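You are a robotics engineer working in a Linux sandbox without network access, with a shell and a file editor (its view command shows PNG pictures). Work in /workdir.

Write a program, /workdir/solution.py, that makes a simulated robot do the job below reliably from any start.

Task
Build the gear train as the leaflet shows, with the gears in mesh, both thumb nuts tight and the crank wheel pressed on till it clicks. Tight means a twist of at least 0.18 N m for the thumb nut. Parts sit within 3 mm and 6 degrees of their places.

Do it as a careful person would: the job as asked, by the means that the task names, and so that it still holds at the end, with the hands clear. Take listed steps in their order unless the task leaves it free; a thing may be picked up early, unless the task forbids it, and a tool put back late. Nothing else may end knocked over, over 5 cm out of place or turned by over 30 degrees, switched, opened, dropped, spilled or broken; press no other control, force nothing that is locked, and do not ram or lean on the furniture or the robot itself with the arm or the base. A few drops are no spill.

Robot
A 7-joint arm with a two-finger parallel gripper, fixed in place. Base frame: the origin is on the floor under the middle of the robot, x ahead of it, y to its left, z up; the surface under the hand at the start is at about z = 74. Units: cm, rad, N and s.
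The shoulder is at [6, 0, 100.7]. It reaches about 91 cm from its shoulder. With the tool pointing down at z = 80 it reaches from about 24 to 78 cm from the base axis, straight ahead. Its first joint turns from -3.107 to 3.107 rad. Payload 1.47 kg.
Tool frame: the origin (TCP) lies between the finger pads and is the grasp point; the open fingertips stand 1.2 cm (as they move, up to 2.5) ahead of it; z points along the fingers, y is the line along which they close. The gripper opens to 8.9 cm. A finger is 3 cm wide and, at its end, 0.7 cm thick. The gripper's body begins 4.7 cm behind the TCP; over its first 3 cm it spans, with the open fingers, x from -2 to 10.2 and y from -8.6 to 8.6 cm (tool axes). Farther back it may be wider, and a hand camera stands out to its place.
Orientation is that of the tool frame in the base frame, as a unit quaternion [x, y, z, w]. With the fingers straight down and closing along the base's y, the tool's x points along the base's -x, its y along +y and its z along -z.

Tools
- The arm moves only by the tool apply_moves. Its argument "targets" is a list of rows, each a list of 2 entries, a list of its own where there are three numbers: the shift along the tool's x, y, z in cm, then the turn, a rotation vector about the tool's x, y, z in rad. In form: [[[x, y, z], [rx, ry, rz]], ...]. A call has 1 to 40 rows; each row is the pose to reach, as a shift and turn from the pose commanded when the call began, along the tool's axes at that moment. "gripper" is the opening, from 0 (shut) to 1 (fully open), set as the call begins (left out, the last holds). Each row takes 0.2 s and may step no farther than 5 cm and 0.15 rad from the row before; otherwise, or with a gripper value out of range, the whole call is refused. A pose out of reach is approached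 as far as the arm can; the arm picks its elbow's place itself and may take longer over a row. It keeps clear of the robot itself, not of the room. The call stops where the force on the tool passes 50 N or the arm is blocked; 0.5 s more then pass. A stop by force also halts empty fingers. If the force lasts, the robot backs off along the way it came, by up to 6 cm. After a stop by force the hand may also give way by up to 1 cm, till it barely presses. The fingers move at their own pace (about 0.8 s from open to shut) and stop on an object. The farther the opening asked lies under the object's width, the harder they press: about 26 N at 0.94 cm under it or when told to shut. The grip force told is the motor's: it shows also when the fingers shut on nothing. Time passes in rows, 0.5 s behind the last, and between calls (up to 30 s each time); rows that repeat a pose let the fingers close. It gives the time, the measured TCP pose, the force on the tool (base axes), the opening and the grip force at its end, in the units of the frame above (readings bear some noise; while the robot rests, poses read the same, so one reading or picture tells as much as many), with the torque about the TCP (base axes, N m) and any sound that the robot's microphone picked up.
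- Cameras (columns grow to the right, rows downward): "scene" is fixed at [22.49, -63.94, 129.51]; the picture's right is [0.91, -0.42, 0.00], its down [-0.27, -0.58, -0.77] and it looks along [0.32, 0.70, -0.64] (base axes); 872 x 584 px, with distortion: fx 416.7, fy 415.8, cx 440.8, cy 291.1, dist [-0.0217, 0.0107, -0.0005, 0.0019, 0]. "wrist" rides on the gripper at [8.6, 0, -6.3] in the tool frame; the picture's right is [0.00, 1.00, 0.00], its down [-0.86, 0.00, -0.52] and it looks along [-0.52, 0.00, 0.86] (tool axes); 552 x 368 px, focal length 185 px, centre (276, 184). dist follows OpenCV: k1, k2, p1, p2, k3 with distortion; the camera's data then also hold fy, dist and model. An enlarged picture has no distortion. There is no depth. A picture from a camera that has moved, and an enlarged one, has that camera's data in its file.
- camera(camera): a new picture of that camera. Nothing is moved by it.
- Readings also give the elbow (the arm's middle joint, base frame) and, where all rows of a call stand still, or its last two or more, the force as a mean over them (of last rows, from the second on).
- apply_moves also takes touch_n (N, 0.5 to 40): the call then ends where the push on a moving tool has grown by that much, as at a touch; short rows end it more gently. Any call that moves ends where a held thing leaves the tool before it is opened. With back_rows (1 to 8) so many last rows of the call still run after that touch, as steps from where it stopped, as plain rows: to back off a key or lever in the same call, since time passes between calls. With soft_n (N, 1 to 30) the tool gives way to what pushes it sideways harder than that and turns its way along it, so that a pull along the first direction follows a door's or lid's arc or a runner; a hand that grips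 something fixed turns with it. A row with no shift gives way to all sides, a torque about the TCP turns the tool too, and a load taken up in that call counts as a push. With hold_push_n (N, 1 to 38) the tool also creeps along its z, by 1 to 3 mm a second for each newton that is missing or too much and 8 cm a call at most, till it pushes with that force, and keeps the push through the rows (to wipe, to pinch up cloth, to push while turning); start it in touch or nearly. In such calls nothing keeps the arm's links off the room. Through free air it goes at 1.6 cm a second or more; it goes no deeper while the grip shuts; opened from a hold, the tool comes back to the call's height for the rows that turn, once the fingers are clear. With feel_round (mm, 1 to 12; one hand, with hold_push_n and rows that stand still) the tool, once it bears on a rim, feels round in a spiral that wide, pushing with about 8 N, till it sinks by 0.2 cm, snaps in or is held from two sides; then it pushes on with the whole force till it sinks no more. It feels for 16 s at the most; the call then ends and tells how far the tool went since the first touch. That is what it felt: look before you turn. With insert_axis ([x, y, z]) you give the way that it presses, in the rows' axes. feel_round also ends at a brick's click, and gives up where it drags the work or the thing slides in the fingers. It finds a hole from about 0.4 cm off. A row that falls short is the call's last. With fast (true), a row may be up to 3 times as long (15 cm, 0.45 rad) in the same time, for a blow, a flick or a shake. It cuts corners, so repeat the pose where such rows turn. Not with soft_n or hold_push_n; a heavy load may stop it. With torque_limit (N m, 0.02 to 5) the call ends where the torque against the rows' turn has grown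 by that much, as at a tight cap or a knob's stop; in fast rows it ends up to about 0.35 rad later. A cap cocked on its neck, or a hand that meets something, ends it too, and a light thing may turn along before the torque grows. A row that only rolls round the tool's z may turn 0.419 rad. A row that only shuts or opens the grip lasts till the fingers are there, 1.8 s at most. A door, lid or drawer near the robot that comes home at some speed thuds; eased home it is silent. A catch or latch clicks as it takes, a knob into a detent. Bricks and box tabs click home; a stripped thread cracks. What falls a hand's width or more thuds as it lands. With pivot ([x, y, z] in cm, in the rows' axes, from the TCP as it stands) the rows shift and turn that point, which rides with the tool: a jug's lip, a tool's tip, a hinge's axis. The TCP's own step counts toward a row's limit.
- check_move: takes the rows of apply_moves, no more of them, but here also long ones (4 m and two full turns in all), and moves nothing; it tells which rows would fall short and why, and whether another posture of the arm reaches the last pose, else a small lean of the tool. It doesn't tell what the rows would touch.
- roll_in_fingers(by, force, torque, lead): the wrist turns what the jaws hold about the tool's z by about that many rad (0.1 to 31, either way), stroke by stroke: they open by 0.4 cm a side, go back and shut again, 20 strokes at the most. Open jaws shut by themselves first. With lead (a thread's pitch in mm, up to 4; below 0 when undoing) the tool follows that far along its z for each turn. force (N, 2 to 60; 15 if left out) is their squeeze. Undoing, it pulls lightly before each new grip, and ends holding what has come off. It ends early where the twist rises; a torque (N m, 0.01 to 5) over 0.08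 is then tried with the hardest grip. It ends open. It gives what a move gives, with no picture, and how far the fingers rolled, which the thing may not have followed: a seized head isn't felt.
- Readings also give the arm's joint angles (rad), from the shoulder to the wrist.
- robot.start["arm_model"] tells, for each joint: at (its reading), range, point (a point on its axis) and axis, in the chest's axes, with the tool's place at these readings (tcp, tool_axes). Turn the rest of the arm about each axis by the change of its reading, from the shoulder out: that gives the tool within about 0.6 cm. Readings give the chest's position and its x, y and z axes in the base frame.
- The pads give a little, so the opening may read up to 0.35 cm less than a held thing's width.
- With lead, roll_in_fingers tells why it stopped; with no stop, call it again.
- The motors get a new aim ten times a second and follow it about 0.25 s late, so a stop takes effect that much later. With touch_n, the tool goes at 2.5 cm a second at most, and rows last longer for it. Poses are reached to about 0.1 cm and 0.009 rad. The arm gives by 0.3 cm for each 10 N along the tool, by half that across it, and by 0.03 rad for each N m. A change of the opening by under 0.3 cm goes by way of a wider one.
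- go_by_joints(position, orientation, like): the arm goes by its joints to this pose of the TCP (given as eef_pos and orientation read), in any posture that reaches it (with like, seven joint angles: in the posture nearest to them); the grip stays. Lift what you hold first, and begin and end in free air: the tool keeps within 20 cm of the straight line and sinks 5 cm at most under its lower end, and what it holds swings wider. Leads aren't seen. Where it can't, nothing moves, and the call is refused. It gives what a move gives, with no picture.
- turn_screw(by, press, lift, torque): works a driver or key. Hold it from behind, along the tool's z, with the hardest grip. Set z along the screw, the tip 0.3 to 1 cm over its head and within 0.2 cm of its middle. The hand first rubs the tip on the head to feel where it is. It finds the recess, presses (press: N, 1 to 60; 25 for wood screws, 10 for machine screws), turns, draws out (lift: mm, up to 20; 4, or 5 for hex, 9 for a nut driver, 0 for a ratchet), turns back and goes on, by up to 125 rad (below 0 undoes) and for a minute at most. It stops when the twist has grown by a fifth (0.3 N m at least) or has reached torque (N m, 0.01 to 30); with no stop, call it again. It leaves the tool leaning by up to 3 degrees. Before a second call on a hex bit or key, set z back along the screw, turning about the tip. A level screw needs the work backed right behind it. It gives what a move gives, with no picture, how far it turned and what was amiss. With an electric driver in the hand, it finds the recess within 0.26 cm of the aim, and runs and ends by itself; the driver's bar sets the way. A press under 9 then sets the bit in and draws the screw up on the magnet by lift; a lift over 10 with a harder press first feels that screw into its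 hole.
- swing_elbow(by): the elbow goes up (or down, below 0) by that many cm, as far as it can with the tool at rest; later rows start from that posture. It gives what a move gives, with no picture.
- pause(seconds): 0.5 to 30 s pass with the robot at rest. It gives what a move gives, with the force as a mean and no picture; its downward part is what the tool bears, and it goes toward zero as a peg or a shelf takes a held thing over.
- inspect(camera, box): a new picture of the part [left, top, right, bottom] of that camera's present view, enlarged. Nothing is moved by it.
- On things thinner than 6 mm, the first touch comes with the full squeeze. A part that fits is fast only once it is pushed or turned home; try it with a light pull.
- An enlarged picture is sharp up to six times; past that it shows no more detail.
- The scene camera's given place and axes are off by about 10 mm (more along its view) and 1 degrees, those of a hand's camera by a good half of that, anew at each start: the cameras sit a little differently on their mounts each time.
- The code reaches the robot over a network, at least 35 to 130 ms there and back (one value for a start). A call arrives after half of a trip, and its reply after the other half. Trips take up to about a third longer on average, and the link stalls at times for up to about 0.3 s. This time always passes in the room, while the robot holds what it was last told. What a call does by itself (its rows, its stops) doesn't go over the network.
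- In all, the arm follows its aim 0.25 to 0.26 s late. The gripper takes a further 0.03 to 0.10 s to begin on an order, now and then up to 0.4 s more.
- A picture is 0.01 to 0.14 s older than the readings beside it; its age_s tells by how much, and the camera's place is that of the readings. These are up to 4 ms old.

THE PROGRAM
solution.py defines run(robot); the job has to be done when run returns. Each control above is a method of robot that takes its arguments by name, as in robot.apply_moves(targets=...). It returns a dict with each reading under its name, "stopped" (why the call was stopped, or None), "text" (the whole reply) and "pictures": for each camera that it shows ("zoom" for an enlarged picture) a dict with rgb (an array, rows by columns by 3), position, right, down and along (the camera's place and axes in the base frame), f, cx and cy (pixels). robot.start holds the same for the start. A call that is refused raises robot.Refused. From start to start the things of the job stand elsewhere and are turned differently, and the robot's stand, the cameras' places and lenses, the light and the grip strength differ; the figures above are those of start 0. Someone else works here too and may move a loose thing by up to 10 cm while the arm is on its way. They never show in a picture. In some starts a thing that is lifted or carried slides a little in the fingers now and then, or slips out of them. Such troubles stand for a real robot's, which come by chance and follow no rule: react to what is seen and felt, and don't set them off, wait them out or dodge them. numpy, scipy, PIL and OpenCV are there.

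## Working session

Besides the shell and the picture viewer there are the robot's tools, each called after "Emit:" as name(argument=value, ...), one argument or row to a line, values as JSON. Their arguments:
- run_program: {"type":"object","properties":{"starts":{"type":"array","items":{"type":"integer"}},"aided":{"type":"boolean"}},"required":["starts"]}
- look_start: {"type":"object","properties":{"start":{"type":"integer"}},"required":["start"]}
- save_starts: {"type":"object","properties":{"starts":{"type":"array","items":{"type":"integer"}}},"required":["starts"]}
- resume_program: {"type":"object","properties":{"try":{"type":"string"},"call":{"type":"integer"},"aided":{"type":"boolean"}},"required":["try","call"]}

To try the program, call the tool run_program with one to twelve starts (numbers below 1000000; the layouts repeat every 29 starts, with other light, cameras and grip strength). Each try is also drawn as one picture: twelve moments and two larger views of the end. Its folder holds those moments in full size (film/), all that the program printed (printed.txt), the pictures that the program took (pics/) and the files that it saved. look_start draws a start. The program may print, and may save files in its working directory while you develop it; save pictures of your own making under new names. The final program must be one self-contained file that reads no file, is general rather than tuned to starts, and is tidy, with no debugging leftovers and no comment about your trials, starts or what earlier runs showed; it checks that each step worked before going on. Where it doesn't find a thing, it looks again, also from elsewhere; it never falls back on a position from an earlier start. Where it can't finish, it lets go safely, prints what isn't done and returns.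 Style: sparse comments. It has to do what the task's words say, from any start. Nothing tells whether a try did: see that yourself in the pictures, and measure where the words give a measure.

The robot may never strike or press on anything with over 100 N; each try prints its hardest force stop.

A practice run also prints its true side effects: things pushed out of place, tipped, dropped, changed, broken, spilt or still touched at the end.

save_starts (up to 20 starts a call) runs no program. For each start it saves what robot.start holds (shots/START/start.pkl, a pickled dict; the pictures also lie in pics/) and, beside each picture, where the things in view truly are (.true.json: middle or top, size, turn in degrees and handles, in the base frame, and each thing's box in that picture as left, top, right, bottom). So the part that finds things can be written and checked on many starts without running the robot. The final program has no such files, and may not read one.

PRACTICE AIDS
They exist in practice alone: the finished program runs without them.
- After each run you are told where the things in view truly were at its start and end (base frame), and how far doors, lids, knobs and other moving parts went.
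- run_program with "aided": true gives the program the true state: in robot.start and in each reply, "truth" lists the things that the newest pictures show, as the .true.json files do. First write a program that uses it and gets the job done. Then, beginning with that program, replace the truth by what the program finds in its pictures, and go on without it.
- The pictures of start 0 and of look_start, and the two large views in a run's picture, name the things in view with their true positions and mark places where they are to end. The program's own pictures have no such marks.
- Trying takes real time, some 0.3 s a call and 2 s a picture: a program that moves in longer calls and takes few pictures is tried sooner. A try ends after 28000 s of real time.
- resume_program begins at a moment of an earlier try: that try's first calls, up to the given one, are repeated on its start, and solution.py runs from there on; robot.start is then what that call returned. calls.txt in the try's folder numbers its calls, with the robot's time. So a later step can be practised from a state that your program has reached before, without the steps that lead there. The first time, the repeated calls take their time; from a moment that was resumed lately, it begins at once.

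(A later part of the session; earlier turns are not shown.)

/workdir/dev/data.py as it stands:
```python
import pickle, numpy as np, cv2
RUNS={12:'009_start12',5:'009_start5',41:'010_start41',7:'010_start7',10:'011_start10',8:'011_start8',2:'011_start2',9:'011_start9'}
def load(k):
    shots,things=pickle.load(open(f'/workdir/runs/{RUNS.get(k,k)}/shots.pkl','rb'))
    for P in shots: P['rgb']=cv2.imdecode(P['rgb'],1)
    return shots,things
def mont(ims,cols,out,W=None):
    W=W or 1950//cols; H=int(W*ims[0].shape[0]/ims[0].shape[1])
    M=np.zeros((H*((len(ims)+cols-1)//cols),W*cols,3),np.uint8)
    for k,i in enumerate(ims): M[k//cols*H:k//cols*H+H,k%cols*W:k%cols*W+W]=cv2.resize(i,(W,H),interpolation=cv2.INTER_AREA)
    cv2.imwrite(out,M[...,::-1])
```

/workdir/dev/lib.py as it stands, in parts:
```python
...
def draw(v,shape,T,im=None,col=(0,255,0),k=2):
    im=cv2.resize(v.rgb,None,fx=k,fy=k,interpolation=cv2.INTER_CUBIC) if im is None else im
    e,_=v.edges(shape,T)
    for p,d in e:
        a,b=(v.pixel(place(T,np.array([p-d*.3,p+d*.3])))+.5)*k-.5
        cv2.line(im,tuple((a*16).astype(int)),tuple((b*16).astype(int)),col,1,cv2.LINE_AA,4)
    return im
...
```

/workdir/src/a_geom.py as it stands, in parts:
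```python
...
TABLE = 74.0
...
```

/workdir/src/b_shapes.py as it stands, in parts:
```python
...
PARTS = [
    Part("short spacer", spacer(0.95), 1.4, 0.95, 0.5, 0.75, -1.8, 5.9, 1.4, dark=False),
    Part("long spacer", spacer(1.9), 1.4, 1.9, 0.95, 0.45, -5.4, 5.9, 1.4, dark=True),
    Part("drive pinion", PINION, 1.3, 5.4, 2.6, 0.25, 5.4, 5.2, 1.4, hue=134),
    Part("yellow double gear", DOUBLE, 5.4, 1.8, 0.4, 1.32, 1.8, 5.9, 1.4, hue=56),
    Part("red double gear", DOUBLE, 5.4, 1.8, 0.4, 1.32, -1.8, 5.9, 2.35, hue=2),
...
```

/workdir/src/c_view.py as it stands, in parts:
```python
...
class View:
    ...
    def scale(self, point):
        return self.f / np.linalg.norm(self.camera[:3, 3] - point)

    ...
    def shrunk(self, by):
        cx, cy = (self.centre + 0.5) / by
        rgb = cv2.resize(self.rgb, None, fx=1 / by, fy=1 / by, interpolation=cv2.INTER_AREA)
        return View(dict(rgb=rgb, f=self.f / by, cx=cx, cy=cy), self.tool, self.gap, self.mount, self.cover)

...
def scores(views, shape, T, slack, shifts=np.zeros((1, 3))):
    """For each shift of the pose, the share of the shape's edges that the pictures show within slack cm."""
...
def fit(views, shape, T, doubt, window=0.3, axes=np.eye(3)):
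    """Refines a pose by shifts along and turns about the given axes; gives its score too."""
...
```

```bash
cd /workdir; cat src/f_job.py
```

```text
# The job.

class Setback(Exception):
    """A step went wrong; the part has to be looked for and taken anew."""


class Job:
    def __init__(self, robot):
        self.robot, self.arm, self.bench = robot, Arm(robot), Bench()
        self.first_views = None
        self.held = None    # pose of the part in the tool's frame
        self.last = None    # where the part was last known to be
        self.doubtful = []  # places already tried on a poor likeness
        self.clicked = False

    # Looking.

    def survey(self, again=False):
        stations = ([hand((52, y, TABLE + 30), np.arctan2(y, 46), 0.17) for y in (-24, 24)] if again else
                    [hand((50, y, TABLE + 33), heading) for y, heading in ((-27, np.pi), (0, -2.85), (27, np.pi))])
        views = []
        for station in stations[::-1] if self.arm.at[1, 3] > 0 else stations:
            self.arm.travel(station, gripper=1.0)
            self.arm.settle(station, 0.15)
            views += self.arm.tiles()
        note('survey', again=again) #D
        return views

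    def calibrate(self, views):
        """Finds the base, and from several looks at it the camera's true place on the hand."""
        arm, given = self.arm, self.arm.mount.copy()
        for base in base_candidates(views)[:2]:
            looks = [view for view in views if view.edges(BASE, base)[1] > 0.35]
            label = place(base, (0, 2, BASE_TOP))
            for heading, tilt, distance in ((-160, 0, 19), (-90, 0, 18), (-90, 22, 28), (0, -18, 22),
                                            (90, 0, 18), (90, -15, 30)):
                arm.travel(arm.viewpoint(label, np.radians(heading), np.radians(tilt), distance))
                looks.append(arm.look(label, 11))
            score, self.bench.base = calibrate(looks, base)
            log('calibrated', score, self.bench.base[:3, 3], yaw_of(self.bench.base), arm.mount[:3, 3]) #D
            note('cal', 'gear train base', pose=self.bench.base) #D
            if score > 0.55:
                return True
            arm.mount[:] = given
        return False

    def get_bearings(self):
        bench = self.bench
        self.first_views = views = self.survey()
        if not self.calibrate(views) and not self.calibrate(self.survey(again=True)):
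            raise Setback("the base was not found")
        bench.white = white_of(views)
        bench.find_furniture(views)
        bench.find_parts(views, PARTS)
        bench.lain = [T[:2, 3] for T in (bench.base, *bench.trays.values(), *bench.loose.values())]

    def locate(self, part):
        """Looks where the part was last; then finds everything anew and looks at each place where it may be."""
        bench, views = self.bench, []
        if self.last is not None and self.examine(part, self.last):
            return
        for again in (False, True):
            views += self.survey(again)
            score, base = best(fit(views, BASE, T, (1, 1, 0, 0, 0, 0.1), 0.5) for T in [bench.base, *base_candidates(views)])
            if score > 0.3:
                bench.base = base
            bench.loose.clear()
            for view in views:
                view.cover = bench.cover()
            bench.find_furniture(views)
            bench.find_parts(views, [other for other in PARTS if other is not part and other not in bench.built])
            standing = [T[:2, 3] for T in bench.candidates(views, part)[:3]]
            others = self.hiding_places(part) if again else self.changed_places(views, part)
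            tried = []
            for at in standing[:1] + others + standing[1:]:
                if all(np.linalg.norm(at - other) > 2 for other in tried):
                    tried.append(at)
                    if self.examine(part, at):
                        return
        self.doubtful.clear()
        raise Setback("it was not found")

    def changed_places(self, views, part):
        """Where something shows that was not there at first."""
        bench, found = self.bench, []
        for height in (0.8, 3.0, 5.5):
            found += [(score, at) for score, at in novelties(self.first_views, views, TABLE + height, min(part.size, 5))
                      if bench.is_free(at) and (height < 1 or bench.from_pins(np.r_[at, 0]) < 4)]
        log('novel', ranked(found)[:8], 'last', self.last) #D
        return [at for _, at in ranked(found)[:8]]

    def hiding_places(self, part):
        """Places all over the base, where pins and gears hide things from afar; the nearest to the part's pin first."""
        spots = sorted(grid(span(9, 4.5), (-2.5, 2.5), [0]), key=lambda spot: abs(spot[0] - part.along))
        return list(place(self.bench.base, spots)[:, :2])

    def examine(self, part, at):
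        """Looks from three sides whether the part lies here, and how; in doubt, from three more."""
        arm, bench = self.arm, self.bench
        found = []
        for turns in ((-2.7, -0.9, 1.6), (2.6, 0.5, -1.8)):
            rise = PIN_TOPS if bench.from_pins(np.r_[at, 0]) < part.size + 3 else 1.6
            point = np.r_[at, TABLE + rise / 2 + min(part.size, 2) / 2]
            views = []
            for turn in turns:
                arm.travel(arm.viewpoint(point, azimuth(flat(point)) + turn, -0.2, 21), gripper=1.0)
                views.append(arm.look(point, part.size + 2 + rise / 5, bench.cover(part)))
            found.append(bench.identify(views, part, at, rise))
            score, T = best(found)
            log('examined', part.name, found[-1][0], *((found[-1][1][:3, 3], 'axis', found[-1][1][:3, 2]) if found[-1][1] is not None else (np.r_[at, 0], 'axis', UP))) #D
            note('examine', part.name, pose=found[-1][1], score=found[-1][0], at=at, rise=rise) #D
            if not 0.5 * part.sure < score < part.sure:
                break
            at = place(T, part.middle)[:2]
        if score < part.sure:
            if score < 0.8 * part.sure or any(np.linalg.norm(at - other) < 1 for other in self.doubtful):
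                return False
            self.doubtful.append(at)
        if part.reversible and T[2, 2] < 0:
            T = T @ part.flip
        if lean_of(T) < 0.12 - 0.05 * (part.shape is BRIDGE):
            floor = bench.floor(T[:3, 3])
            T = flat((*T[:2, 3], floor if T[2, 3] < floor + 0.15 else T[2, 3]), yaw_of(T))
        bench.loose[part] = T
        return True

    def measure_base(self, part):
        """Looks where the base stands now."""
        arm, bench = self.arm, self.bench
        near = place(bench.base, (part.along, 0, part.home)) if self.held is None else (arm.at @ self.held)[:3, 3]
        cover = bench.cover(part) + drums(part, flat(near, yaw_of(bench.base)))
        point = place(bench.base, (part.along / 2, 1, BASE_TOP))
        for sight, reach, step, turn in ((11, 0.6, 0.15, 0.03), (40, 12, 0.3, 0.6)):
            view = arm.look(point, sight, cover)
            _, T = search([view], BASE, bench.base, reach, step, span(turn, step / 10))
            score, T = fit([view], BASE, T, (0.5, 0.5, 0, 0, 0, 0.05), 0.25)
            log('base', score, T[:3, 3], yaw_of(T), 'moved', T[:2, 3] - bench.base[:2, 3]) #D
            note('base', 'gear train base', pose=T, score=score) #D
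            if score > 0.55:
                bench.base = T
                return
        raise Setback("the base was not where it had been")

    def measure_loose(self, part):
        """Looks from close by where the part lies; gives how far that is from where it was thought to be."""
        shape, spot = part.shape, self.bench.loose[part]
        view = self.arm.look(place(spot, part.middle), part.size + 1.3)
        _, T = search([view], shape, spot, 0.96, 0.12, shape.free_spins(spot))
        score, T = fit([view], shape, T, (0.3, 0.3, 0, 0, 0, 0.1 if shape.period or lean_of(spot) > 0.1 else 0), 0.15)
        log('loose', part.name, score, T[:3, 3], yaw_of(T), 'moved', T[:2, 3] - spot[:2, 3]) #D
        note('loose', part.name, pose=T, score=score) #D
        if score < 0.6 * part.sure:
            raise Setback("it was not where it had been seen")
        self.bench.loose[part] = T
        return (T - spot)[:3, 3]

    def measure_held(self, part):
        """Looks how the part sits between the fingers, where it can only have slid along the pads."""
        arm, shape = self.arm, part.shape
        was = arm.at @ self.held
        view = arm.look(place(was, part.middle), min(7.5, part.size + 0.6))
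        across, axis = arm.at[:3, 1], was[:3, 2]
        axes = np.array([np.cross(across, axis), across, axis]).T
        spin = {PINION: 0.3, DOUBLE: 0.12, SINGLE: 0.12, CRANK: 0.1, BRIDGE: 0.02}.get(shape, 0)
        spins = span(spin, 0.1 / shape.radius)

        def refined(T, loosely):
            return fit([view], shape, T, (0.3, 0.05, 0.3 * loosely, 0, 0.1 * loosely, min(spin, 0.1)), 0.15, axes)

        firm, T = refined(search([view], shape, was, 0.3, 0.1, spins, axes.T[:1])[1], False)
        turns = [pitch * was[:3, :3].T @ across + turn * UP for pitch in span(0.3, 0.1) for turn in spins]
        score, slid = refined(search([view], shape, was, 1.2, 0.1, turns, axes.T[[0, 2]])[1], True)
        log('held', part.name, 'firm', firm, (inv(arm.at) @ T)[:3, 3], 'slid', score, (inv(arm.at) @ slid)[:3, 3], 'pitch', rotvec(slid @ inv(was)) @ across, 'was', self.held[:3, 3], 'world', T[:3, 3], yaw_of(T)) #D
        if score > firm + 0.06:
            log('SLID') #D
            firm, T = score, slid
        note('held', part.name, pose=T, was=was, score=firm) #D
        if firm > 0.3:
            self.held = inv(arm.at) @ T

    def check_seat(self, part):
        """Looks whether the part is home on its pin, and notes it as built."""
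        arm, bench, shape = self.arm, self.bench, part.shape
        self.measure_base(part)
        home = bench.base @ pose((part.along, 0, part.home))
        view = arm.look(place(home, part.middle), part.size + 1)
        _, T = search([view], shape, home, 0.7, 0.07, [0] if shape is BRIDGE else shape.spins, UP[None])
        score, T = fit([view], shape, T, (0.03, 0.03, 0.3, 0, 0, 0.05 if shape.period else 0), 0.12)
        log('seated', part.name, score, (inv(home) @ T)[:3, 3], yaw_of(T)) #D
        note('seated', part.name, pose=T, score=score) #D
        if score < 0.35 or np.linalg.norm((T - home)[:3, 3]) > 0.3:
            raise Setback("it was not seen to sit on its pin")
        bench.built[part] = flat((part.along, 0, part.home), yaw_of(inv(bench.base) @ T))

    # Handling.

    def foot(self):
        return (self.arm.at @ self.held)[2, 3] - TABLE

    def check_grip(self, part):
        self.last = place(self.arm.at @ self.held, part.middle)[:2]
        if self.arm.gap < 0.3 or "left the tool" in self.arm.stopped:
            self.held = None
            raise Setback("it slipped from the fingers")

    def carry(self, part, goal, **options):
        """Moves the hand, with the part in it, straight to this pose."""
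        reply = self.arm.move(goal, **options)
        self.check_grip(part)
        return reply

    def glide(self, part, goal):
        """Carries the part to over this pose of the hand, as high as the things on the way ask for."""
        arm = self.arm
        path = arm.path(at_height(goal, arm.at[2, 3]), 1.5)
        load = np.r_[hand_points(part.width, part.width), place(self.held, part.shape.hull)]
        heights = []
        for T in (arm.at, *path):
            points = place(T, load) - T[2, 3] * UP
            z = max([TABLE + 2.8 - points[:, 2].min(), *heights])
            while z < SAFE and self.bench.clearance(points + z * UP, part) < 0.9:
                z += 0.3
            heights.append(z)
        heights[-1] = max(heights[-1], goal[2, 3])
        for i in range(len(path))[::-1]:
            heights[i] = max(heights[i], heights[i + 1] - 1.5 * (i < len(path) - 1))
        if heights[0] > arm.at[2, 3] + 0.3:
            self.carry(part, at_height(arm.at, heights[0]), step=1.0)
        arm.follow(np.array([at_height(T, max(z, arm.at[2, 3])) for T, z in zip(path, heights[1:])]))
        self.check_grip(part)
        if arm.stopped:
            raise Setback("the way was blocked")

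    def heading_for(self, part):
        """The hand lies along the row of pins, with the camera toward the base's middle."""
        return yaw_of(self.bench.base) + np.pi * (part.along > 0)

    def pick(self, part):
        arm, bench = self.arm, self.bench
        self.last = place(bench.loose[part], part.middle)[:2]
        heading = self.heading_for(part)
        for attempt in range(5):
            plan = bench.plan_grip(part, bench.loose[part], heading)
            if plan is None:
                raise Setback("it lies out of reach")
            tool, opening, room = plan
            top = place(bench.loose[part], part.shape.hull)[:, 2].max()
            above = at_height(tool, max(tool[2, 3] + 2, top + 3.2))
            if attempt == 0:
                arm.travel(at_height(tool, max(TABLE + 11, above[2, 3] + 2)), gripper=opening / OPEN)
            elif room < -0.3:
                self.drag(part)
                raise Setback("it lay too close to something")
            else:
                arm.move(at_height(tool, max(TABLE + 11, above[2, 3])), gripper=opening / OPEN)
                arm.settle(above, 0.1)
            off = self.measure_loose(part)
            tool = shifted(tool, off)
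            if attempt and np.linalg.norm(off) < 0.25:
                break
            heading = heading_of(tool)
        if not arm.move(tool, step=0.3, touch_n=5)["stopped"]:
            arm.settle(tool, 0.15)
        if arm.at[2, 3] < tool[2, 3] + 0.35:
            arm.grip(0)
            if abs(arm.gap - part.width) < 0.4:
                self.held = as_gripped(part, inv(arm.at) @ bench.loose.pop(part))
                return
            log('BAD GRIP', arm.gap) #D
            arm.grip(opening)
        elif room < 0.2:
            self.drag(part)
        bench.missed.append(tool)
        raise Setback("the fingers did not get hold of it")

    def drag(self, part):
        """Draws a part that the fingers can't get round into the open, with their tips on its top."""
        arm = self.arm
        tool, way = self.bench.plan_drag(part)
        log('DRAG', part.name, tool[:3, 3], way) #D
        arm.travel(at_height(tool, max(TABLE + 11, tool[2, 3] + 4)), gripper=0.0)
        if arm.move(shifted(tool, -0.8 * UP), step=0.4, touch_n=2)["stopped"] and arm.at[2, 3] < tool[2, 3] + 2.5:
            arm.move(shifted(arm.at, way), step=0.25, hold_push_n=3, soft_n=8)
            self.last = self.last + way[:2]
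        arm.rise(SAFE)

    def let_go(self, part, spare):
        self.arm.grip(self.arm.gap + spare)
        self.held = None
        self.arm.rise(max(TABLE + 12, self.arm.at[2, 3] + 4))

    def set_down(self, part):
        arm = self.arm
        tool = self.bench.plan_set_down(part, self.held, arm.at)
        if tool is None:
            tool = at_height(arm.at, TABLE + 2.5)
        else:
            self.glide(part, tool)
            log('elbow', self.arm.elbow) #D
            if tool[2, 2] > -0.7:
                arm.raise_elbow()
            log('elbow', self.arm.elbow) #D
        for goal, step in ((shifted(tool, 0.8 * UP), 0.5), (shifted(tool, -0.25 * UP), 0.15)):
            reply = self.carry(part, goal, step=step, touch_n=3)
            if reply["stopped"] or "leant" in reply["text"]:
                break
        self.let_go(part, 1.4)

    def take_upright(self, part):
        """Takes the part so that it can go on its pin; one that has tipped over is stood up first."""
        if lean_of(self.bench.loose[part]) > 0.01:
            self.pick(part)
            self.set_down(part)
            raise Setback("it had to be stood up")
        self.pick(part)

    # Assembling.

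    def seat_of(self, part):
        """Where the held part has to come to rest; a gear is turned so that its teeth meet the gaps of its driver."""
        arm, bench = self.arm, self.bench
        spot = place(bench.base, (part.along, 0, part.seat))
        if part.shape is BRIDGE:
            return flat(spot, yaw_of(bench.base))
        yaw = yaw_of(arm.at @ self.held) + self.heading_for(part) - heading_of(arm.at)
        if part.shape in (DOUBLE, SINGLE):
            driver = bench.built[PARTS[PARTS.index(part) - 1]]
            meshed = yaw_of(bench.base) + np.pi / 25 - 0.4 * wrap(yaw_of(driver), 2 * np.pi / 10)
            yaw += wrap(meshed - yaw, 2 * np.pi / 25)
        return flat(spot, yaw)

    def over(self, part, seat, foot):
        """The hand's pose that holds the part's foot at this height over its seat."""
        return shifted(seat, (foot - part.seat) * UP) @ inv(self.held)

    def on_pin(self, part):
        off = (inv(self.bench.base) @ self.arm.at @ self.held)[:2, 3] - (part.along, 0)
        return np.linalg.norm(off) < 0.35 and self.foot() < part.entry - 0.3

    def bring(self, part):
        """Carries the part over its pin, and measures both there."""
        for _ in range(3):
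            was = self.bench.base
            self.glide(part, self.over(part, self.seat_of(part), PIN_TOPS + 0.6))
            self.measure_base(part)
            if np.linalg.norm((self.bench.base - was)[:2, 3]) < 1:
                break
        self.measure_held(part)
        if abs(self.arm.gap - part.width) > 0.4:
            raise Setback("it has shifted in the fingers")

    def lower(self, part, push=8):
        """Straight down until the part meets something."""
        goal = shifted(self.arm.at, (part.seat - 0.12 - 0.03 * push - self.foot()) * UP)
        reply = self.carry(part, goal, step=0.15, touch_n=push)
        self.clicked |= part.shape is CRANK and any(sound in reply["text"] for sound in ("snap", "click"))
        log('lowered', part.name, 'foot', self.foot(), 'seat', part.seat, 'entry', part.entry) #D

    def put_on(self, part):
        if self.on_pin(part):
            self.lower(part)
            if self.foot() < part.seat + 0.3:
                return
        for miss in ((0, 0), (0, 0), (0.12, 0), (-0.12, 0), (0, 0.12), (0, -0.12)):
            self.bring(part)
            seat = shifted(self.seat_of(part), self.bench.base[:3, :2] @ miss)
            long = part.shape is BRIDGE
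            self.arm.settle(self.over(part, seat, part.entry + 0.5), 0.05 + 0.02 * long, STUDS[0] * long)
            self.check_grip(part)
            self.lower(part)
            for turn in (0.06, 0.06, 0.06, -0.24) * (part.shape in (DOUBLE, SINGLE)):
                if part.seat + 0.3 < self.foot() < part.entry - 1:
                    seat = seat @ flat((0, 0, 0), turn)
                    self.carry(part, self.over(part, seat, self.foot() + 0.25))
                    self.lower(part)
            if self.foot() < part.seat + 0.3:
                return
        raise Setback("it would not go onto its pin")

    def press(self, part):
        for push in (14, 18, 25):
            if not self.clicked:
                self.carry(part, shifted(self.arm.at, 0.2 * UP))
                self.lower(part, push)

    def tighten(self, part):
        arm = self.arm
        waist = place(arm.at @ self.held, part.waist * UP)
        arm.grip(part.width + 1.2)
        self.held = None
        arm.settle(hand(waist + (fingertip(part.width) - 0.5) * UP, heading_of(arm.at)), 0.06)
        tight = 0
        for _ in range(8):
            arm.read(self.robot.roll_in_fingers(by=31, lead=1.0, torque=0.25))
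            log('rolled', arm.at[:3, 3], arm.stopped) #D
            twist = re.search(r"([\d.]+) N m", arm.stopped)
            tight += float(twist[1]) >= 0.2 if twist else "torque asked for" in arm.stopped
            if tight == 2:
                break
        if not tight:
            raise Setback("it did not come tight")
        arm.rise(TABLE + 12)
        arm.move(hand(arm.at[:3, 3], self.heading_for(part)))

    def mount(self, part):
        if part not in self.bench.loose:
            self.locate(part)
        self.take_upright(part)
        self.put_on(part)
        if part.shape is CRANK:
            self.press(part)
        if part.shape is NUT:
            self.tighten(part)
        else:
            self.let_go(part, 0.8)
        self.check_seat(part)

    def free_hand(self, part):
        """Puts down whatever is still held and lifts the hand clear."""
        if self.held is not None:
            try:
                self.set_down(part)
            except (Setback, self.robot.Refused):
                self.let_go(part, 1.4)
        self.bench.loose.pop(part, None)
        self.arm.rise(SAFE)

    def build(self):
        """Mounts the parts in their order; gives what stood in the way, if anything did."""
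        self.get_bearings()
        for part in PARTS:
            setbacks, self.last = [], None
            while part not in self.bench.built:
                try:
                    log('=====', part.name, len(setbacks)) #D
                    self.mount(part)
                except (Setback, self.robot.Refused) as setback:
                    log('SETBACK', part.name, setback) #D
                    setbacks.append(str(setback))
                    self.free_hand(part)
                    if len(setbacks) == 14 or setbacks.count("it was not found") == 2:
                        raise Setback(f"{part.name}: {setback}")


def run(robot):
    job = Job(robot)
    try:
        job.build()
        print("The gear train is built." if job.clicked else "Built, but the crank wheel was not heard to click.")
    except (Setback, robot.Refused) as setback:
        undone = ", ".join(part.name for part in PARTS if part not in job.bench.built)
        print(f"Stopped ({setback}). Not mounted: {undone}.")
    job.arm.rise(SAFE + 5)
```

```bash
cd /workdir; cat dev/debug.py dev/faults.py dev/lib.py dev/y2.py dev/y4.py dev/summ.py
```

```text
import pickle, time, sys
np.set_printoptions(suppress=True, precision=3, linewidth=250)
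SHOTS = []
STD = ('stopped', 'text', 't', 'eef_pos', 'orientation', 'force', 'torque', 'finger_gap', 'finger_force', 'joint angles', 'elbow', 'chest position', 'chest axes', 'pictures', 'truth', 'mean force')
def _fmt(x):
    if isinstance(x, dict) and 'text' in x:
        extra = [l for l in x['text'].split('\n') if l.split(':')[0] not in STD[1:] and 'joints allow' not in l]
        return f"F {x['force']} gap {x['finger_gap']} t {x['t']} " + ' | '.join(extra)
    if isinstance(x, (float, np.floating)): return f'{x:.3f}'
    if isinstance(x, (list, tuple)): return '(' + ' '.join(_fmt(y) for y in x) + ')'
    return str(x)
LOG = []
def log(*a):
    LOG.append(' '.join(_fmt(x) for x in a))
    if 'lib' in sys.modules: print(LOG[-1])
TRUTH = {}
def keep(reply, arm, cover):
    P = dict(reply['pictures']['zoom']); P.update(T=arm.at.copy(), gap=arm.gap, mount=arm.mount.copy(), cover=list(cover), truth=reply.get('truth'), tag='')
    P['rgb'] = cv2.imencode('.jpg', P['rgb'], [1, 97])[1]; SHOTS.append(P)
def note(tag, name=None, **kw):
    if not SHOTS: return
    SHOTS[-1].update(tag=tag, name=name, **kw)
    for t in SHOTS[-1]['truth'] or []:
        if name and t['name'] in name: log('    truth', len(SHOTS) - 1, t['name'], t['centre'], 'yaw', t['yaw'], 'tilt', t.get('tilt'), t['foot_top_z'])
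def dump():
    pickle.dump(SHOTS, open('shots.pkl', 'wb')); log('cpu', time.process_time()); open('log.txt', 'w').write('\n'.join(LOG))
_run = run
def run(robot):
    try: _run(robot)
    finally:
        dump()
        print('\n'.join(l[:150] for l in LOG if l.startswith(('MODE', 'REFUSED'))))


# practice-only fault injection
MODES = 'A'
_Job = Job
class Job(_Job):
    def __init__(self, robot):
        super().__init__(robot)
        seed = int(robot.start['pictures']['wrist']['rgb'].astype(np.int64).sum())
        self.rng = np.random.default_rng(seed); self.mode = MODES[seed % len(MODES)]
        self.todo = {p: self.rng.random() < (0.4 if p.shape in (DOUBLE, SINGLE) else 0.65) for p in PARTS}
        self.after = {p: self.rng.random() < (0.15 if p.shape in (NUT, BRIDGE, CRANK) else 0.03) for p in PARTS}
        log('MODE', self.mode)
    def drop(self, part):
        log('DROP', part.name, (self.arm.at @ self.held)[:3, 3])
        self.arm.grip(part.width + 1.0); self.robot.pause(seconds=1); self.arm.grip(0); self.arm.stopped = 'left the tool'
        self.check_grip(part)
    def bring(self, part):
        if self.mode == 'A' and self.todo[part]:
            self.todo[part] = False
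            r, a = (0 if self.rng.random() < 0.2 else self.rng.uniform(0.5, 5)), self.rng.uniform(0, 6.28)
            goal = shifted(self.over(part, self.seat_of(part), PIN_TOPS + 0.6), (r * np.cos(a), r * np.sin(a), 0))
            if self.rng.random() < 0.35:
                goal = shifted(goal, self.rng.uniform(0.1, 0.9) * (self.arm.at - goal)[:3, 3] * (1, 1, 0.5))
            self.glide(part, goal)
            self.drop(part)
        super().bring(part)
    def check_seat(self, part):
        if self.mode == 'A' and self.after[part]:
            self.after[part] = False
            raise Setback('injected after mounting')
        super().check_seat(part)
    def build(self):
        if self.mode == 'A': return super().build()
        self.get_bearings()
        for i in self.rng.permutation(10)[:7]:
            part = PARTS[i]
            for attempt in range(4):
                try:
                    log('=====', part.name, attempt)
                    if part not in self.bench.loose: self.locate(part)
                    self.take_upright(part)
                    if self.todo[part] is not None:
                        self.todo[part] = None
                        tool = self.bench.plan_set_down(part, self.held, self.arm.at)
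                        tilt = self.rng.choice([1.35, 1.35, 1.0, -0.7]) if part.shape is not BRIDGE else 0.3
                        tool = hand(tool[:3, 3], heading_of(tool), tilt) @ pose(turn=(0.6 * (part.shape is BRIDGE), 0, 0))
                        self.glide(part, at_height(tool, TABLE + self.rng.uniform(7, 11)))
                        self.drop(part)
                    self.set_down(part); self.examine(part, self.last)
                    log('RECOVERED', part.name)
                    break
                except (Setback, self.robot.Refused) as e:
                    log('SETBACK', part.name, e); self.free_hand(part)
                    if 'not found' in str(e): break
import glob,sys,time
sys.path.insert(0,'/workdir/dev')
from data import *
for f in sorted(glob.glob('/workdir/src/[a-z]_*.py'))+['/workdir/dev/debug.py']: exec(compile(open(f).read(),f,'exec'))
np.set_printoptions(suppress=True,precision=3,linewidth=200)
M0=np.eye(4); M0[:3,:3]=np.array([[0,1,0],[-.8559,0,-.5172],[-.5172,0,.8559]]).T; M0[:3,3]=[8.6,0,-6.3]
def mkviews(S,src='eef'):
    mount=M0.copy(); out=[]
    for P in S:
        v=View(P,P['T'],P['gap'],mount); v.tag=P['tag']; v.P=P; out.append(v)
    return out
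def draw(v,shape,T,im=None,col=(0,255,0),k=2):
    im=cv2.resize(v.rgb,None,fx=k,fy=k,interpolation=cv2.INTER_CUBIC) if im is None else im
    e,_=v.edges(shape,T)
    for p,d in e:
        a,b=(v.pixel(place(T,np.array([p-d*.3,p+d*.3])))+.5)*k-.5
        cv2.line(im,tuple((a*16).astype(int)),tuple((b*16).astype(int)),col,1,cv2.LINE_AA,4)
    return im
def calibrated(k):
    S,things=load(k)
    b=[t for t in things if t['name']=='gear train base'][0]
    V=mkviews(S,'eef'); B=flat((*b['centre'][:2],74),np.pi/2)
    cv=[v for v in V if v.tag=='cal']+[v for v in V if v.tag[:6]=='survey' and v.edges(BASE,B)[1]>.35]
    s2,B=calibrate(cv,B)
    return V,B,things
def shots(run):
    S=pickle.load(open(glob.glob(f'/workdir/runs/{run}*/shots.pkl')[0],'rb'))
    for P in S: P['rgb']=cv2.imdecode(P['rgb'],1)
    return S
def asview(P): return View(P,P['T'],P['gap'],P['mount'],P['cover'])
from lib import *
D=[]
byname={p.name:p for p in PARTS}
for run in ['018_start3','014_start1','014_start4']+['017_start%d'%k for k in (0,2,3,5,6,7,13,14)]:
    S=pickle.load(open(glob.glob(f'/workdir/runs/{run}/shots.pkl')[0],'rb'))
    white=np.median(np.concatenate([cv2.imdecode(P['rgb'],1)[::8,::8].reshape(-1,3) for P in S[:18]]),0)+10
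    base=[P['pose'] for P in S if P['tag']=='cal'][0]
    for i,P in enumerate(S):
        if P['tag']=='examine' and 'at' in P and P['pose'] is not None:
            tr=[t for Q in S[i-2:i+1] for t in Q['truth'] or [] if t['name'] in P['name']]
            tr=min(tr,key=lambda t:np.linalg.norm(np.array(t['centre'][:2])-P['at']),default=None)
            D.append(dict(run=run,i=i,name=P['name'],shots=S[i-2:i+1],at=P['at'],rise=P['rise'],pose=P['pose'],score=P['score'],truth=tr,white=white,base=base))
pickle.dump(D,open('/workdir/dev/exam.pkl','wb')); print(len(D)); print(D[0]['truth'])
from lib import *
import lib
D=pickle.load(open('exam.pkl','rb'))
byname={p.name:p for p in PARTS}
for a in sys.argv[2:]:
    k,v=a.split('='); setattr(lib,k,eval(v))
seen=set()
for d in D:
    part=byname[d['name']]; T=d['pose']; tr=d['truth']
    key=(d['run'],d['name'],tuple(np.round(T[:2,3]/3)),round(d['score']*5))
    if key in seen: continue
    seen.add(key)
    hard = d['score']<0.66 or (tr and abs(wrap(np.degrees(lean_of(T))-tr['tilt'],180 if part.reversible else 360))>2.5)
    if sys.argv[1]=='hard' and not hard: continue
    if sys.argv[1] not in ('hard','all') and sys.argv[1] not in d['name']: continue
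    V=[View(dict(P,rgb=cv2.imdecode(P['rgb'],1)),P['T'],P['gap'],P['mount'],P['cover']) for P in d['shots']]
    b=Bench(); b.base=d['base']; b.white=d['white']
    fl=b.floor
    if tr and abs(tr['foot_top_z'][0]-74.4)<.11: b.floor=lambda at:74.4
    t=time.time(); s,U=b.identify(V,part,np.array(d['at']),d['rise']); t=time.time()-t
    there='?' if tr is None else 'T' if np.abs(np.array(tr['centre'][:2])-d['at']).max()<max(2.5,part.size/2)+.3 else 'F'
    r='none' if U is None else f"t{np.degrees(lean_of(U)):3.0f}"+(f"/{tr['tilt']:3d} err {np.linalg.norm(place(U,part.middle)-tr['centre']):.1f}" if tr else '')
    print(d['name'][:12].ljust(12),d['run'][2:3]+d['run'][9:].ljust(3),str(d['i']).ljust(3),there,f"{d['score']:.2f}->{s:.2f}",r,f'{t:.0f}s',flush=True)
import sys,re,glob
for r in sys.argv[1:]:
    L=open(glob.glob(f'/workdir/runs/{r}/log.txt')[0]).read().split('\n'); print('########',r); out=[]
    for i,l in enumerate(L):
        n=lambda s:re.sub(r'(\d+\.\d)\d+',r'\1',re.sub(r' +',' ',s))
        if l.startswith('examined'):
            m=re.match(r'examined (.*?) ([\d.-]+) (\[.*?\]) axis (\[.*\])',l)
            tr=[re.sub(r'.*truth (\d+) .*?\((.*?)\).*tilt (\S+).*',r'#\1 \2 t\3',x) for x in L[i+1:i+3] if 'truth' in x]
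            ax=[float(x) for x in m[4][1:-1].split()]
            import math
            out.append(f"  ex {m[2][:4]} {n(m[3])} t{math.degrees(math.acos(max(-1,min(1,ax[2])))):.0f} | "+n('; '.join(tr)))
        elif l.startswith('DROP'): out.append(n(l))
        elif l.startswith('SETBACK'):
            if not out or not out[-1].startswith('DROP'): out.append('  '+l[8:70])
        elif l.startswith(('RECOVERED','DRAG','BAD','REFUSED','MODE')): out.append(l[:60])
        elif l.startswith('set down'): out.append('  sd '+re.search(r'tilt (\S+)',l)[1])
    print('\n'.join(out))
```

View /workdir/start0/pics/000_scene.png

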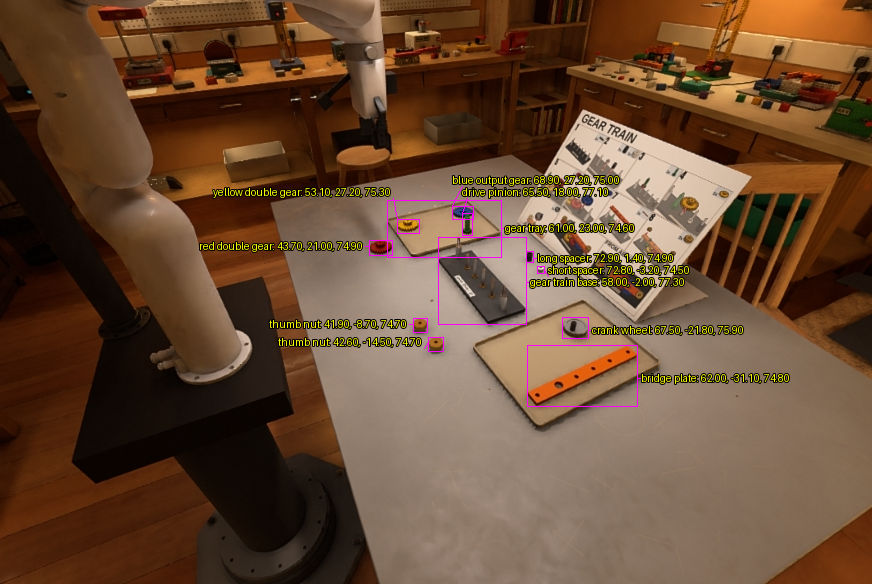

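```bash
cd /workdir/dev; cp -r ../src src_019; sed -i "s/for k in (0,2,3,5,6,7,13,14)\]:/for k in (0,2,3,5,6,7,13,14)]+['019_start%d'%k for k in (30,33,37,38,39,40)]:/" y2.py; python y2.py; python summ.py 019_start38 019_start33 019_start40 | cut -c1-140
```

```text
295
{'name': 'drive pinion', 'centre': [60.6, -9.8, 76.1], 'size': [2.4, 2.3, 5.4], 'yaw': 24.0, 'tilt': 98, 'foot_top_z': [74.2, 77.9]}
######## 019_start38
MODE A
DROP long spacer [62.9 -7.3 81.3 ]
  ex 0.71 [63.0 -7.3 75.3] t0 | #34 63.0 -7.4 76.3 t0
DROP drive pinion [55.4 6.0 78.8 ]
  ex 0.78 [55.4 6.0 74.0] t0 | #43 55.5 6.0 76.7 t0
DROP first thumb nut [ 50.2 -11.7 78.2 ]
  ex 0.20 [ 52.6 -12.1 76.6] t73 | #78 80.7 -10.2 74.7 t0; #78 53.7 -11.4 74.7 t180
  ex 0.80 [ 53.7 -11.3 73.7 ] t0 | #99 80.7 -10.2 74.7 t0; #99 53.7 -11.4 74.7 t180
  first thumb nut it did not come tight
  ex 0.26 [62.2 11.3 75.1] t90 | #106 80.7 -10.2 74.7 t0; #106 61.9 10.5 75.0 t32
  ex 0.16 [62.3 -2.9 78.9] t23 | #127 80.7 -10.2 74.7 t0; #127 61.9 10.5 75.0 t32
  ex 0.37 [62.5 7.6 80.7] t53 | #130 80.7 -10.2 74.7 t0; #130 61.9 10.5 75.0 t32
  ex 0.76 [61.9 10.1 74.3] t31 | #133 80.7 -10.2 74.7 t0; #133 61.9 10.5 75.0 t32
  first thumb nut it was not where it had been seen
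  ex 0.81 [61.9 10.1 74.3] t32 | #138 80.7 -10.2 74.7 t0; #138 61.9 10.5 75.0 t32
  first thumb nut it was not where it had been seen
  ex 0.81 [61.9 10.0 74.3] t31 | #143 80.7 -10.2 74.7 t0; #143 61.9 10.5 75.0 t32
  first thumb nut it was not where it had been seen
  ex 0.79 [61.9 10.1 74.3] t31 | #148 80.7 -10.2 74.7 t0; #148 61.9 10.5 75.0 t32
  first thumb nut it was not where it had been seen
  ex 0.77 [61.9 10.1 74.3] t31 | #153 80.7 -10.2 74.7 t0; #153 61.9 10.5 75.0 t32
  first thumb nut it was not where it had been seen
  ex 0.79 [61.9 10.1 74.3] t31 | #158 80.7 -10.2 74.7 t0; #158 61.9 10.5 75.0 t32
  first thumb nut it was not where it had been seen
  ex 0.82 [61.9 10.1 74.3] t31 | #163 80.7 -10.2 74.7 t0; #163 61.9 10.5 75.0 t32
  first thumb nut it was not where it had been seen
  ex 0.78 [61.9 10.1 74.3] t31 | #168 80.7 -10.2 74.7 t0; #168 61.9 10.5 75.0 t32
  first thumb nut it was not where it had been seen
  ex 0.77 [61.9 10.1 74.3 ] t31 | #173 80.7 -10.2 74.7 t0; #173 61.9 10.5 75.0 t32
  first thumb nut it was not where it had been seen
  ex 0.78 [61.9 10.1 74.3] t32 | #178 80.7 -10.2 74.7 t0; #178 61.9 10.5 75.0 t32
  first thumb nut it was not where it had been seen
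  ex 0.82 [61.9 10.0 74.3] t31 | #183 80.7 -10.2 74.7 t0; #183 61.9 10.5 75.0 t32
  first thumb nut it was not where it had been seen
  ex 0.77 [61.9 10.0 74.3] t31 | #188 80.7 -10.2 74.7 t0; #188 61.9 10.5 75.0 t32
  first thumb nut it was not where it had been seen
######## 019_start33
MODE A
DROP red double gear [54.8 7.9 81.8 ]
  ex 0.12 [54.0 6.8 77.7] t115 | #52 51.5 8.2 75.5 t15
  ex 0.19 [51.4 8.2 75.1] t0 | #73 51.5 8.2 75.5 t15
  ex 0.00 [56. 8.8 0. ] t0 | #76 51.5 8.2 75.5 t15
  ex 0.00 [57.2 -4.8 0. ] t0 | #79 51.5 8.2 75.5 t15
  ex 0.21 [51.4 8.2 75.1] t0 | #94 51.5 8.2 75.5 t15
  ex 0.00 [60.4 7.9 0. ] t0 | #97 51.5 8.2 75.5 t15
  ex 0.00 [55.4 7.9 0. ] t0 | #100 51.5 8.2 75.5 t15
  ex 0.02 [58.2 3.8 81.1] t140 | #103 51.5 8.2 75.5 t15
  ex 0.25 [53.2 5.9 77.8] t90 | #106 51.5 8.2 75.5 t15
  ex 0.00 [60.4 12.4 0. ] t0 | #109 51.5 8.2 75.5 t15
  ex 0.00 [55.4 12.4 0. ] t0 | #112 51.5 8.2 75.5 t15
  ex 0.00 [60.4 -1.0 0. ] t0 | #115 51.5 8.2 75.5 t15
  ex 0.00 [55.4 -1.0 0. ] t0 | #118 51.5 8.2 75.5 t15
  ex 0.00 [60.4 16.9 0. ] t0 | #121 51.5 8.2 75.5 t15
  ex 0.00 [55.4 16.9 0. ] t0 | #124 51.5 8.2 75.5 t15
  red double gear it was not found
  ex 0.10 [54.4 6.8 75.1 ] t0 | #127 51.5 8.2 75.5 t15
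  ex 0.24 [51.8 8.1 74.3 ] t12 | #148 51.5 8.2 75.5 t15
  ex 0.00 [56. 8.8 0. ] t0 | #151 51.5 8.2 75.5 t15
  ex 0.00 [ 48.8 -21.6 0. ] t0 | #154 51.5 8.2 75.5 t15
  ex 0.56 [51.7 8.2 74.7 ] t15 | #169 51.5 8.2 75.5 t15
  sd -0.050
  red double gear it had to be stood up
  ex 0.74 [45.3 0.5 73.9] t0 | #174 45.3 0.6 74.9 t0
  bridge plate injected after mounting
  ex 0.72 [58.0 7.9 78.6 ] t0 | #193 58.0 8.0 79.0 t0
  second thumb nut it slipped from the fingers
  ex 0.89 [69.1 19.2 74.0] t0 | #208 58.0 17.6 80.1 t0; #208 69.1 19.3 74.7 t0
######## 019_start40
MODE A
DROP short spacer [57.8 6.2 81.5 ]
  ex 0.66 [58.0 6.1 75.4] t0 | #28 58.0 6.2 75.9 t0
DROP long spacer [55.1 0.6 81.3 ]
  ex 0.91 [55.1 0.7 75.2] t0 | #37 55.2 0.7 76.1 t0
DROP drive pinion [52.7 20.0 79.9]
  ex 0.62 [52.7 19.8 74. ] t0 | #48 52.7 19.9 76.7 t0
DROP yellow double gear [48.4 23.1 79.1 ]
  ex 0.72 [47.3 21.1 74.0] t0 | #59 47.4 21.1 74.9 t0
DROP red double gear [47.9 26.4 79.3 ]
  ex 0.21 [47.5 26.4 74.3] t7 | #70 47.3 26.5 75.6 t17
  ex 0.19 [47.4 26.5 74.3] t7 | #91 47.3 26.5 75.6 t17
  ex 0.00 [56.4 9.2 0. ] t0 | #94 47.3 26.5 75.6 t17
  ex 0.00 [56. 6.4 0. ] t0 | #97 47.3 26.5 75.6 t17
  ex 0.00 [60.8 8. 0. ] t0 | #100 47.3 26.5 75.6 t17
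  ex 0.00 [58.4 15.6 0. ] t0 | #103 47.3 26.5 75.6 t17
  ex 0.53 [47.5 26.4 74.7] t17 | #118 47.3 26.5 75.6 t17
  ex 0.20 [47.5 26.5 74.4] t9 | #121 47.3 26.5 75.6 t17
  sd 0.100
  red double gear it had to be stood up
  ex 0.72 [59.5 32.8 74.3] t0 | #126 59.6 32.9 75.3 t0
  second thumb nut injected after mounting
  ex 0.91 [57.9 -1.6 79.4 ] t0 | #159 57.9 -1.6 80.1 t0; #159 57.9 17.6 80.1 t0
```

```bash
cd /workdir/dev; cat > z1.py <<'EOF'
from lib import *
import lib
D=pickle.load(open('exam.pkl','rb'))
byname={p.name:p for p in PARTS}
sel=[('019_start33',73,169),('019_start33',94,169),('019_start33',148,169),('019_start40',70,118),('019_start40',91,118),('019_start40',121,118)]
ims=[]
for run,i,g in sel:
    d=[d for d in D if d['run']==run and d['i']==i][0]; G=[d for d in D if d['run']==run and d['i']==g][0]['pose']
    part=byname[d['name']]
    V=[View(dict(P,rgb=cv2.imdecode(P['rgb'],1)),P['T'],P['gap'],P['mount'],P['cover']) for P in d['shots']]
    s,T=fit(V,part.shape,G,(0.5,0.5,0.5,0.2,0.2,0.2),0.15)
    print(run,i,'good pose score',s,T[:3,3],T[:3,2],'per view',[round(scores([v],part.shape,T,0.05)[0],2) for v in V], 'rise',d['rise'],'at',d['at'])
    for by in (8,4,2):
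        B=[v.shrunk(by) for v in V]
        step = max(0.22, 1.5 / V[0].shrunk(8).scale(np.r_[d['at'], TABLE]))
        s2,U=fit(B,part.shape.rough,T,(1,1,1,.3,.3,.3),step)
        print('   rough by',by,'step %.2f'%step,'%.2f'%s2,U[:3,3],U[:3,2], 'true-pose rough score %.2f'%scores(B,part.shape.rough,T,0.05)[0], 'found-pose %.2f'%scores(B,part.shape.rough,d['pose'],0.05)[0])
    if i in (73,70): ims.append(np.hstack([draw(v,part.shape,T,k=1) for v in V]))
cv2.imwrite('/workdir/dev/z1.png',cv2.cvtColor(np.vstack(ims),cv2.COLOR_RGB2BGR))
EOF
python z1.py
```

```text
019_start33 73 good pose score 0.5599227793366874 [51.752  8.248 74.685] [-0.256 -0.001  0.967] per view [np.float64(0.56), np.float64(0.53), np.float64(0.59)] rise 1.6 at [51.8  8.2]
   rough by 8 step 0.37 0.52 [51.834  8.35  74.518] [-0.144  0.094  0.985] true-pose rough score 0.54 found-pose 0.40
   rough by 4 step 0.37 0.23 [51.84   8.321 74.799] [-0.239  0.085  0.967] true-pose rough score 0.14 found-pose 0.08
   rough by 2 step 0.37 -0.10 [51.874  8.269 74.828] [-0.392  0.004  0.92 ] true-pose rough score -0.17 found-pose -0.04
019_start33 94 good pose score 0.5520289384053636 [51.745  8.235 74.696] [-0.256 -0.002  0.967] per view [np.float64(0.53), np.float64(0.53), np.float64(0.6)] rise 1.6 at [51.6  8.4]
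   rough by 8 step 0.37 0.53 [51.844  8.334 74.564] [-0.158  0.075  0.985] true-pose rough score 0.54 found-pose 0.40
   rough by 4 step 0.37 0.24 [51.918  8.204 74.745] [-0.229 -0.026  0.973] true-pose rough score 0.15 found-pose 0.07
   rough by 2 step 0.37 -0.06 [51.94   8.176 74.701] [-0.36  -0.002  0.933] true-pose rough score -0.16 found-pose -0.09
019_start33 148 good pose score 0.5596927771270732 [51.778  8.253 74.656] [-0.258 -0.001  0.966] per view [np.float64(0.56), np.float64(0.54), np.float64(0.58)] rise 1.6 at [51.8  8.4]
   rough by 8 step 0.37 0.53 [51.877  8.353 74.518] [-0.157  0.088  0.984] true-pose rough score 0.52 found-pose 0.52
   rough by 4 step 0.37 0.22 [51.889  8.359 74.744] [-0.241  0.058  0.969] true-pose rough score 0.14 found-pose 0.19
   rough by 2 step 0.37 -0.11 [51.917  8.212 74.803] [-0.381  0.051  0.923] true-pose rough score -0.16 found-pose -0.08
019_start40 70 good pose score 0.503290646083889 [47.574 26.455 74.75 ] [-0.297  0.002  0.955] per view [np.float64(0.54), np.float64(0.41), np.float64(0.57)] rise 1.6 at [47.952 26.488]
   rough by 8 step 0.37 0.56 [47.657 26.439 74.579] [-0.209 -0.048  0.977] true-pose rough score 0.52 found-pose 0.53
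   rough by 4 step 0.37 0.25 [47.712 26.39  74.955] [-0.332 -0.052  0.942] true-pose rough score 0.21 found-pose 0.24
   rough by 2 step 0.37 -0.01 [47.741 26.505 74.895] [-0.373 -0.106  0.922] true-pose rough score -0.14 found-pose -0.02
019_start40 91 good pose score 0.5278152798168821 [47.549 26.479 74.744] [-0.297  0.002  0.955] per view [np.float64(0.56), np.float64(0.46), np.float64(0.56)] rise 1.6 at [47.4 26.6]
   rough by 8 step 0.37 0.55 [47.646 26.45  74.59 ] [-0.215 -0.059  0.975] true-pose rough score 0.53 found-pose 0.54
   rough by 4 step 0.37 0.24 [47.693 26.434 74.857] [-0.27  -0.037  0.962] true-pose rough score 0.18 found-pose 0.23
   rough by 2 step 0.37 -0.07 [47.679 26.533 74.889] [-0.4   -0.002  0.916] true-pose rough score -0.15 found-pose -0.02
019_start40 121 good pose score 0.5039906942068088 [47.537 26.472 74.749] [-0.3    0.008  0.954] per view [np.float64(0.58), np.float64(0.42), np.float64(0.51)] rise 1.6 at [47.267 26.49 ]
   rough by 8 step 0.37 0.53 [47.64  26.4   74.655] [-0.191 -0.006  0.982] true-pose rough score 0.53 found-pose 0.53
   rough by 4 step 0.37 0.22 [47.664 26.346 74.823] [-0.331 -0.062  0.942] true-pose rough score 0.11 found-pose 0.17
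   rough by 2 step 0.37 0.03 [47.526 26.442 74.49 ] [-0.399 -0.024  0.917] true-pose rough score -0.18 found-pose -0.08
```

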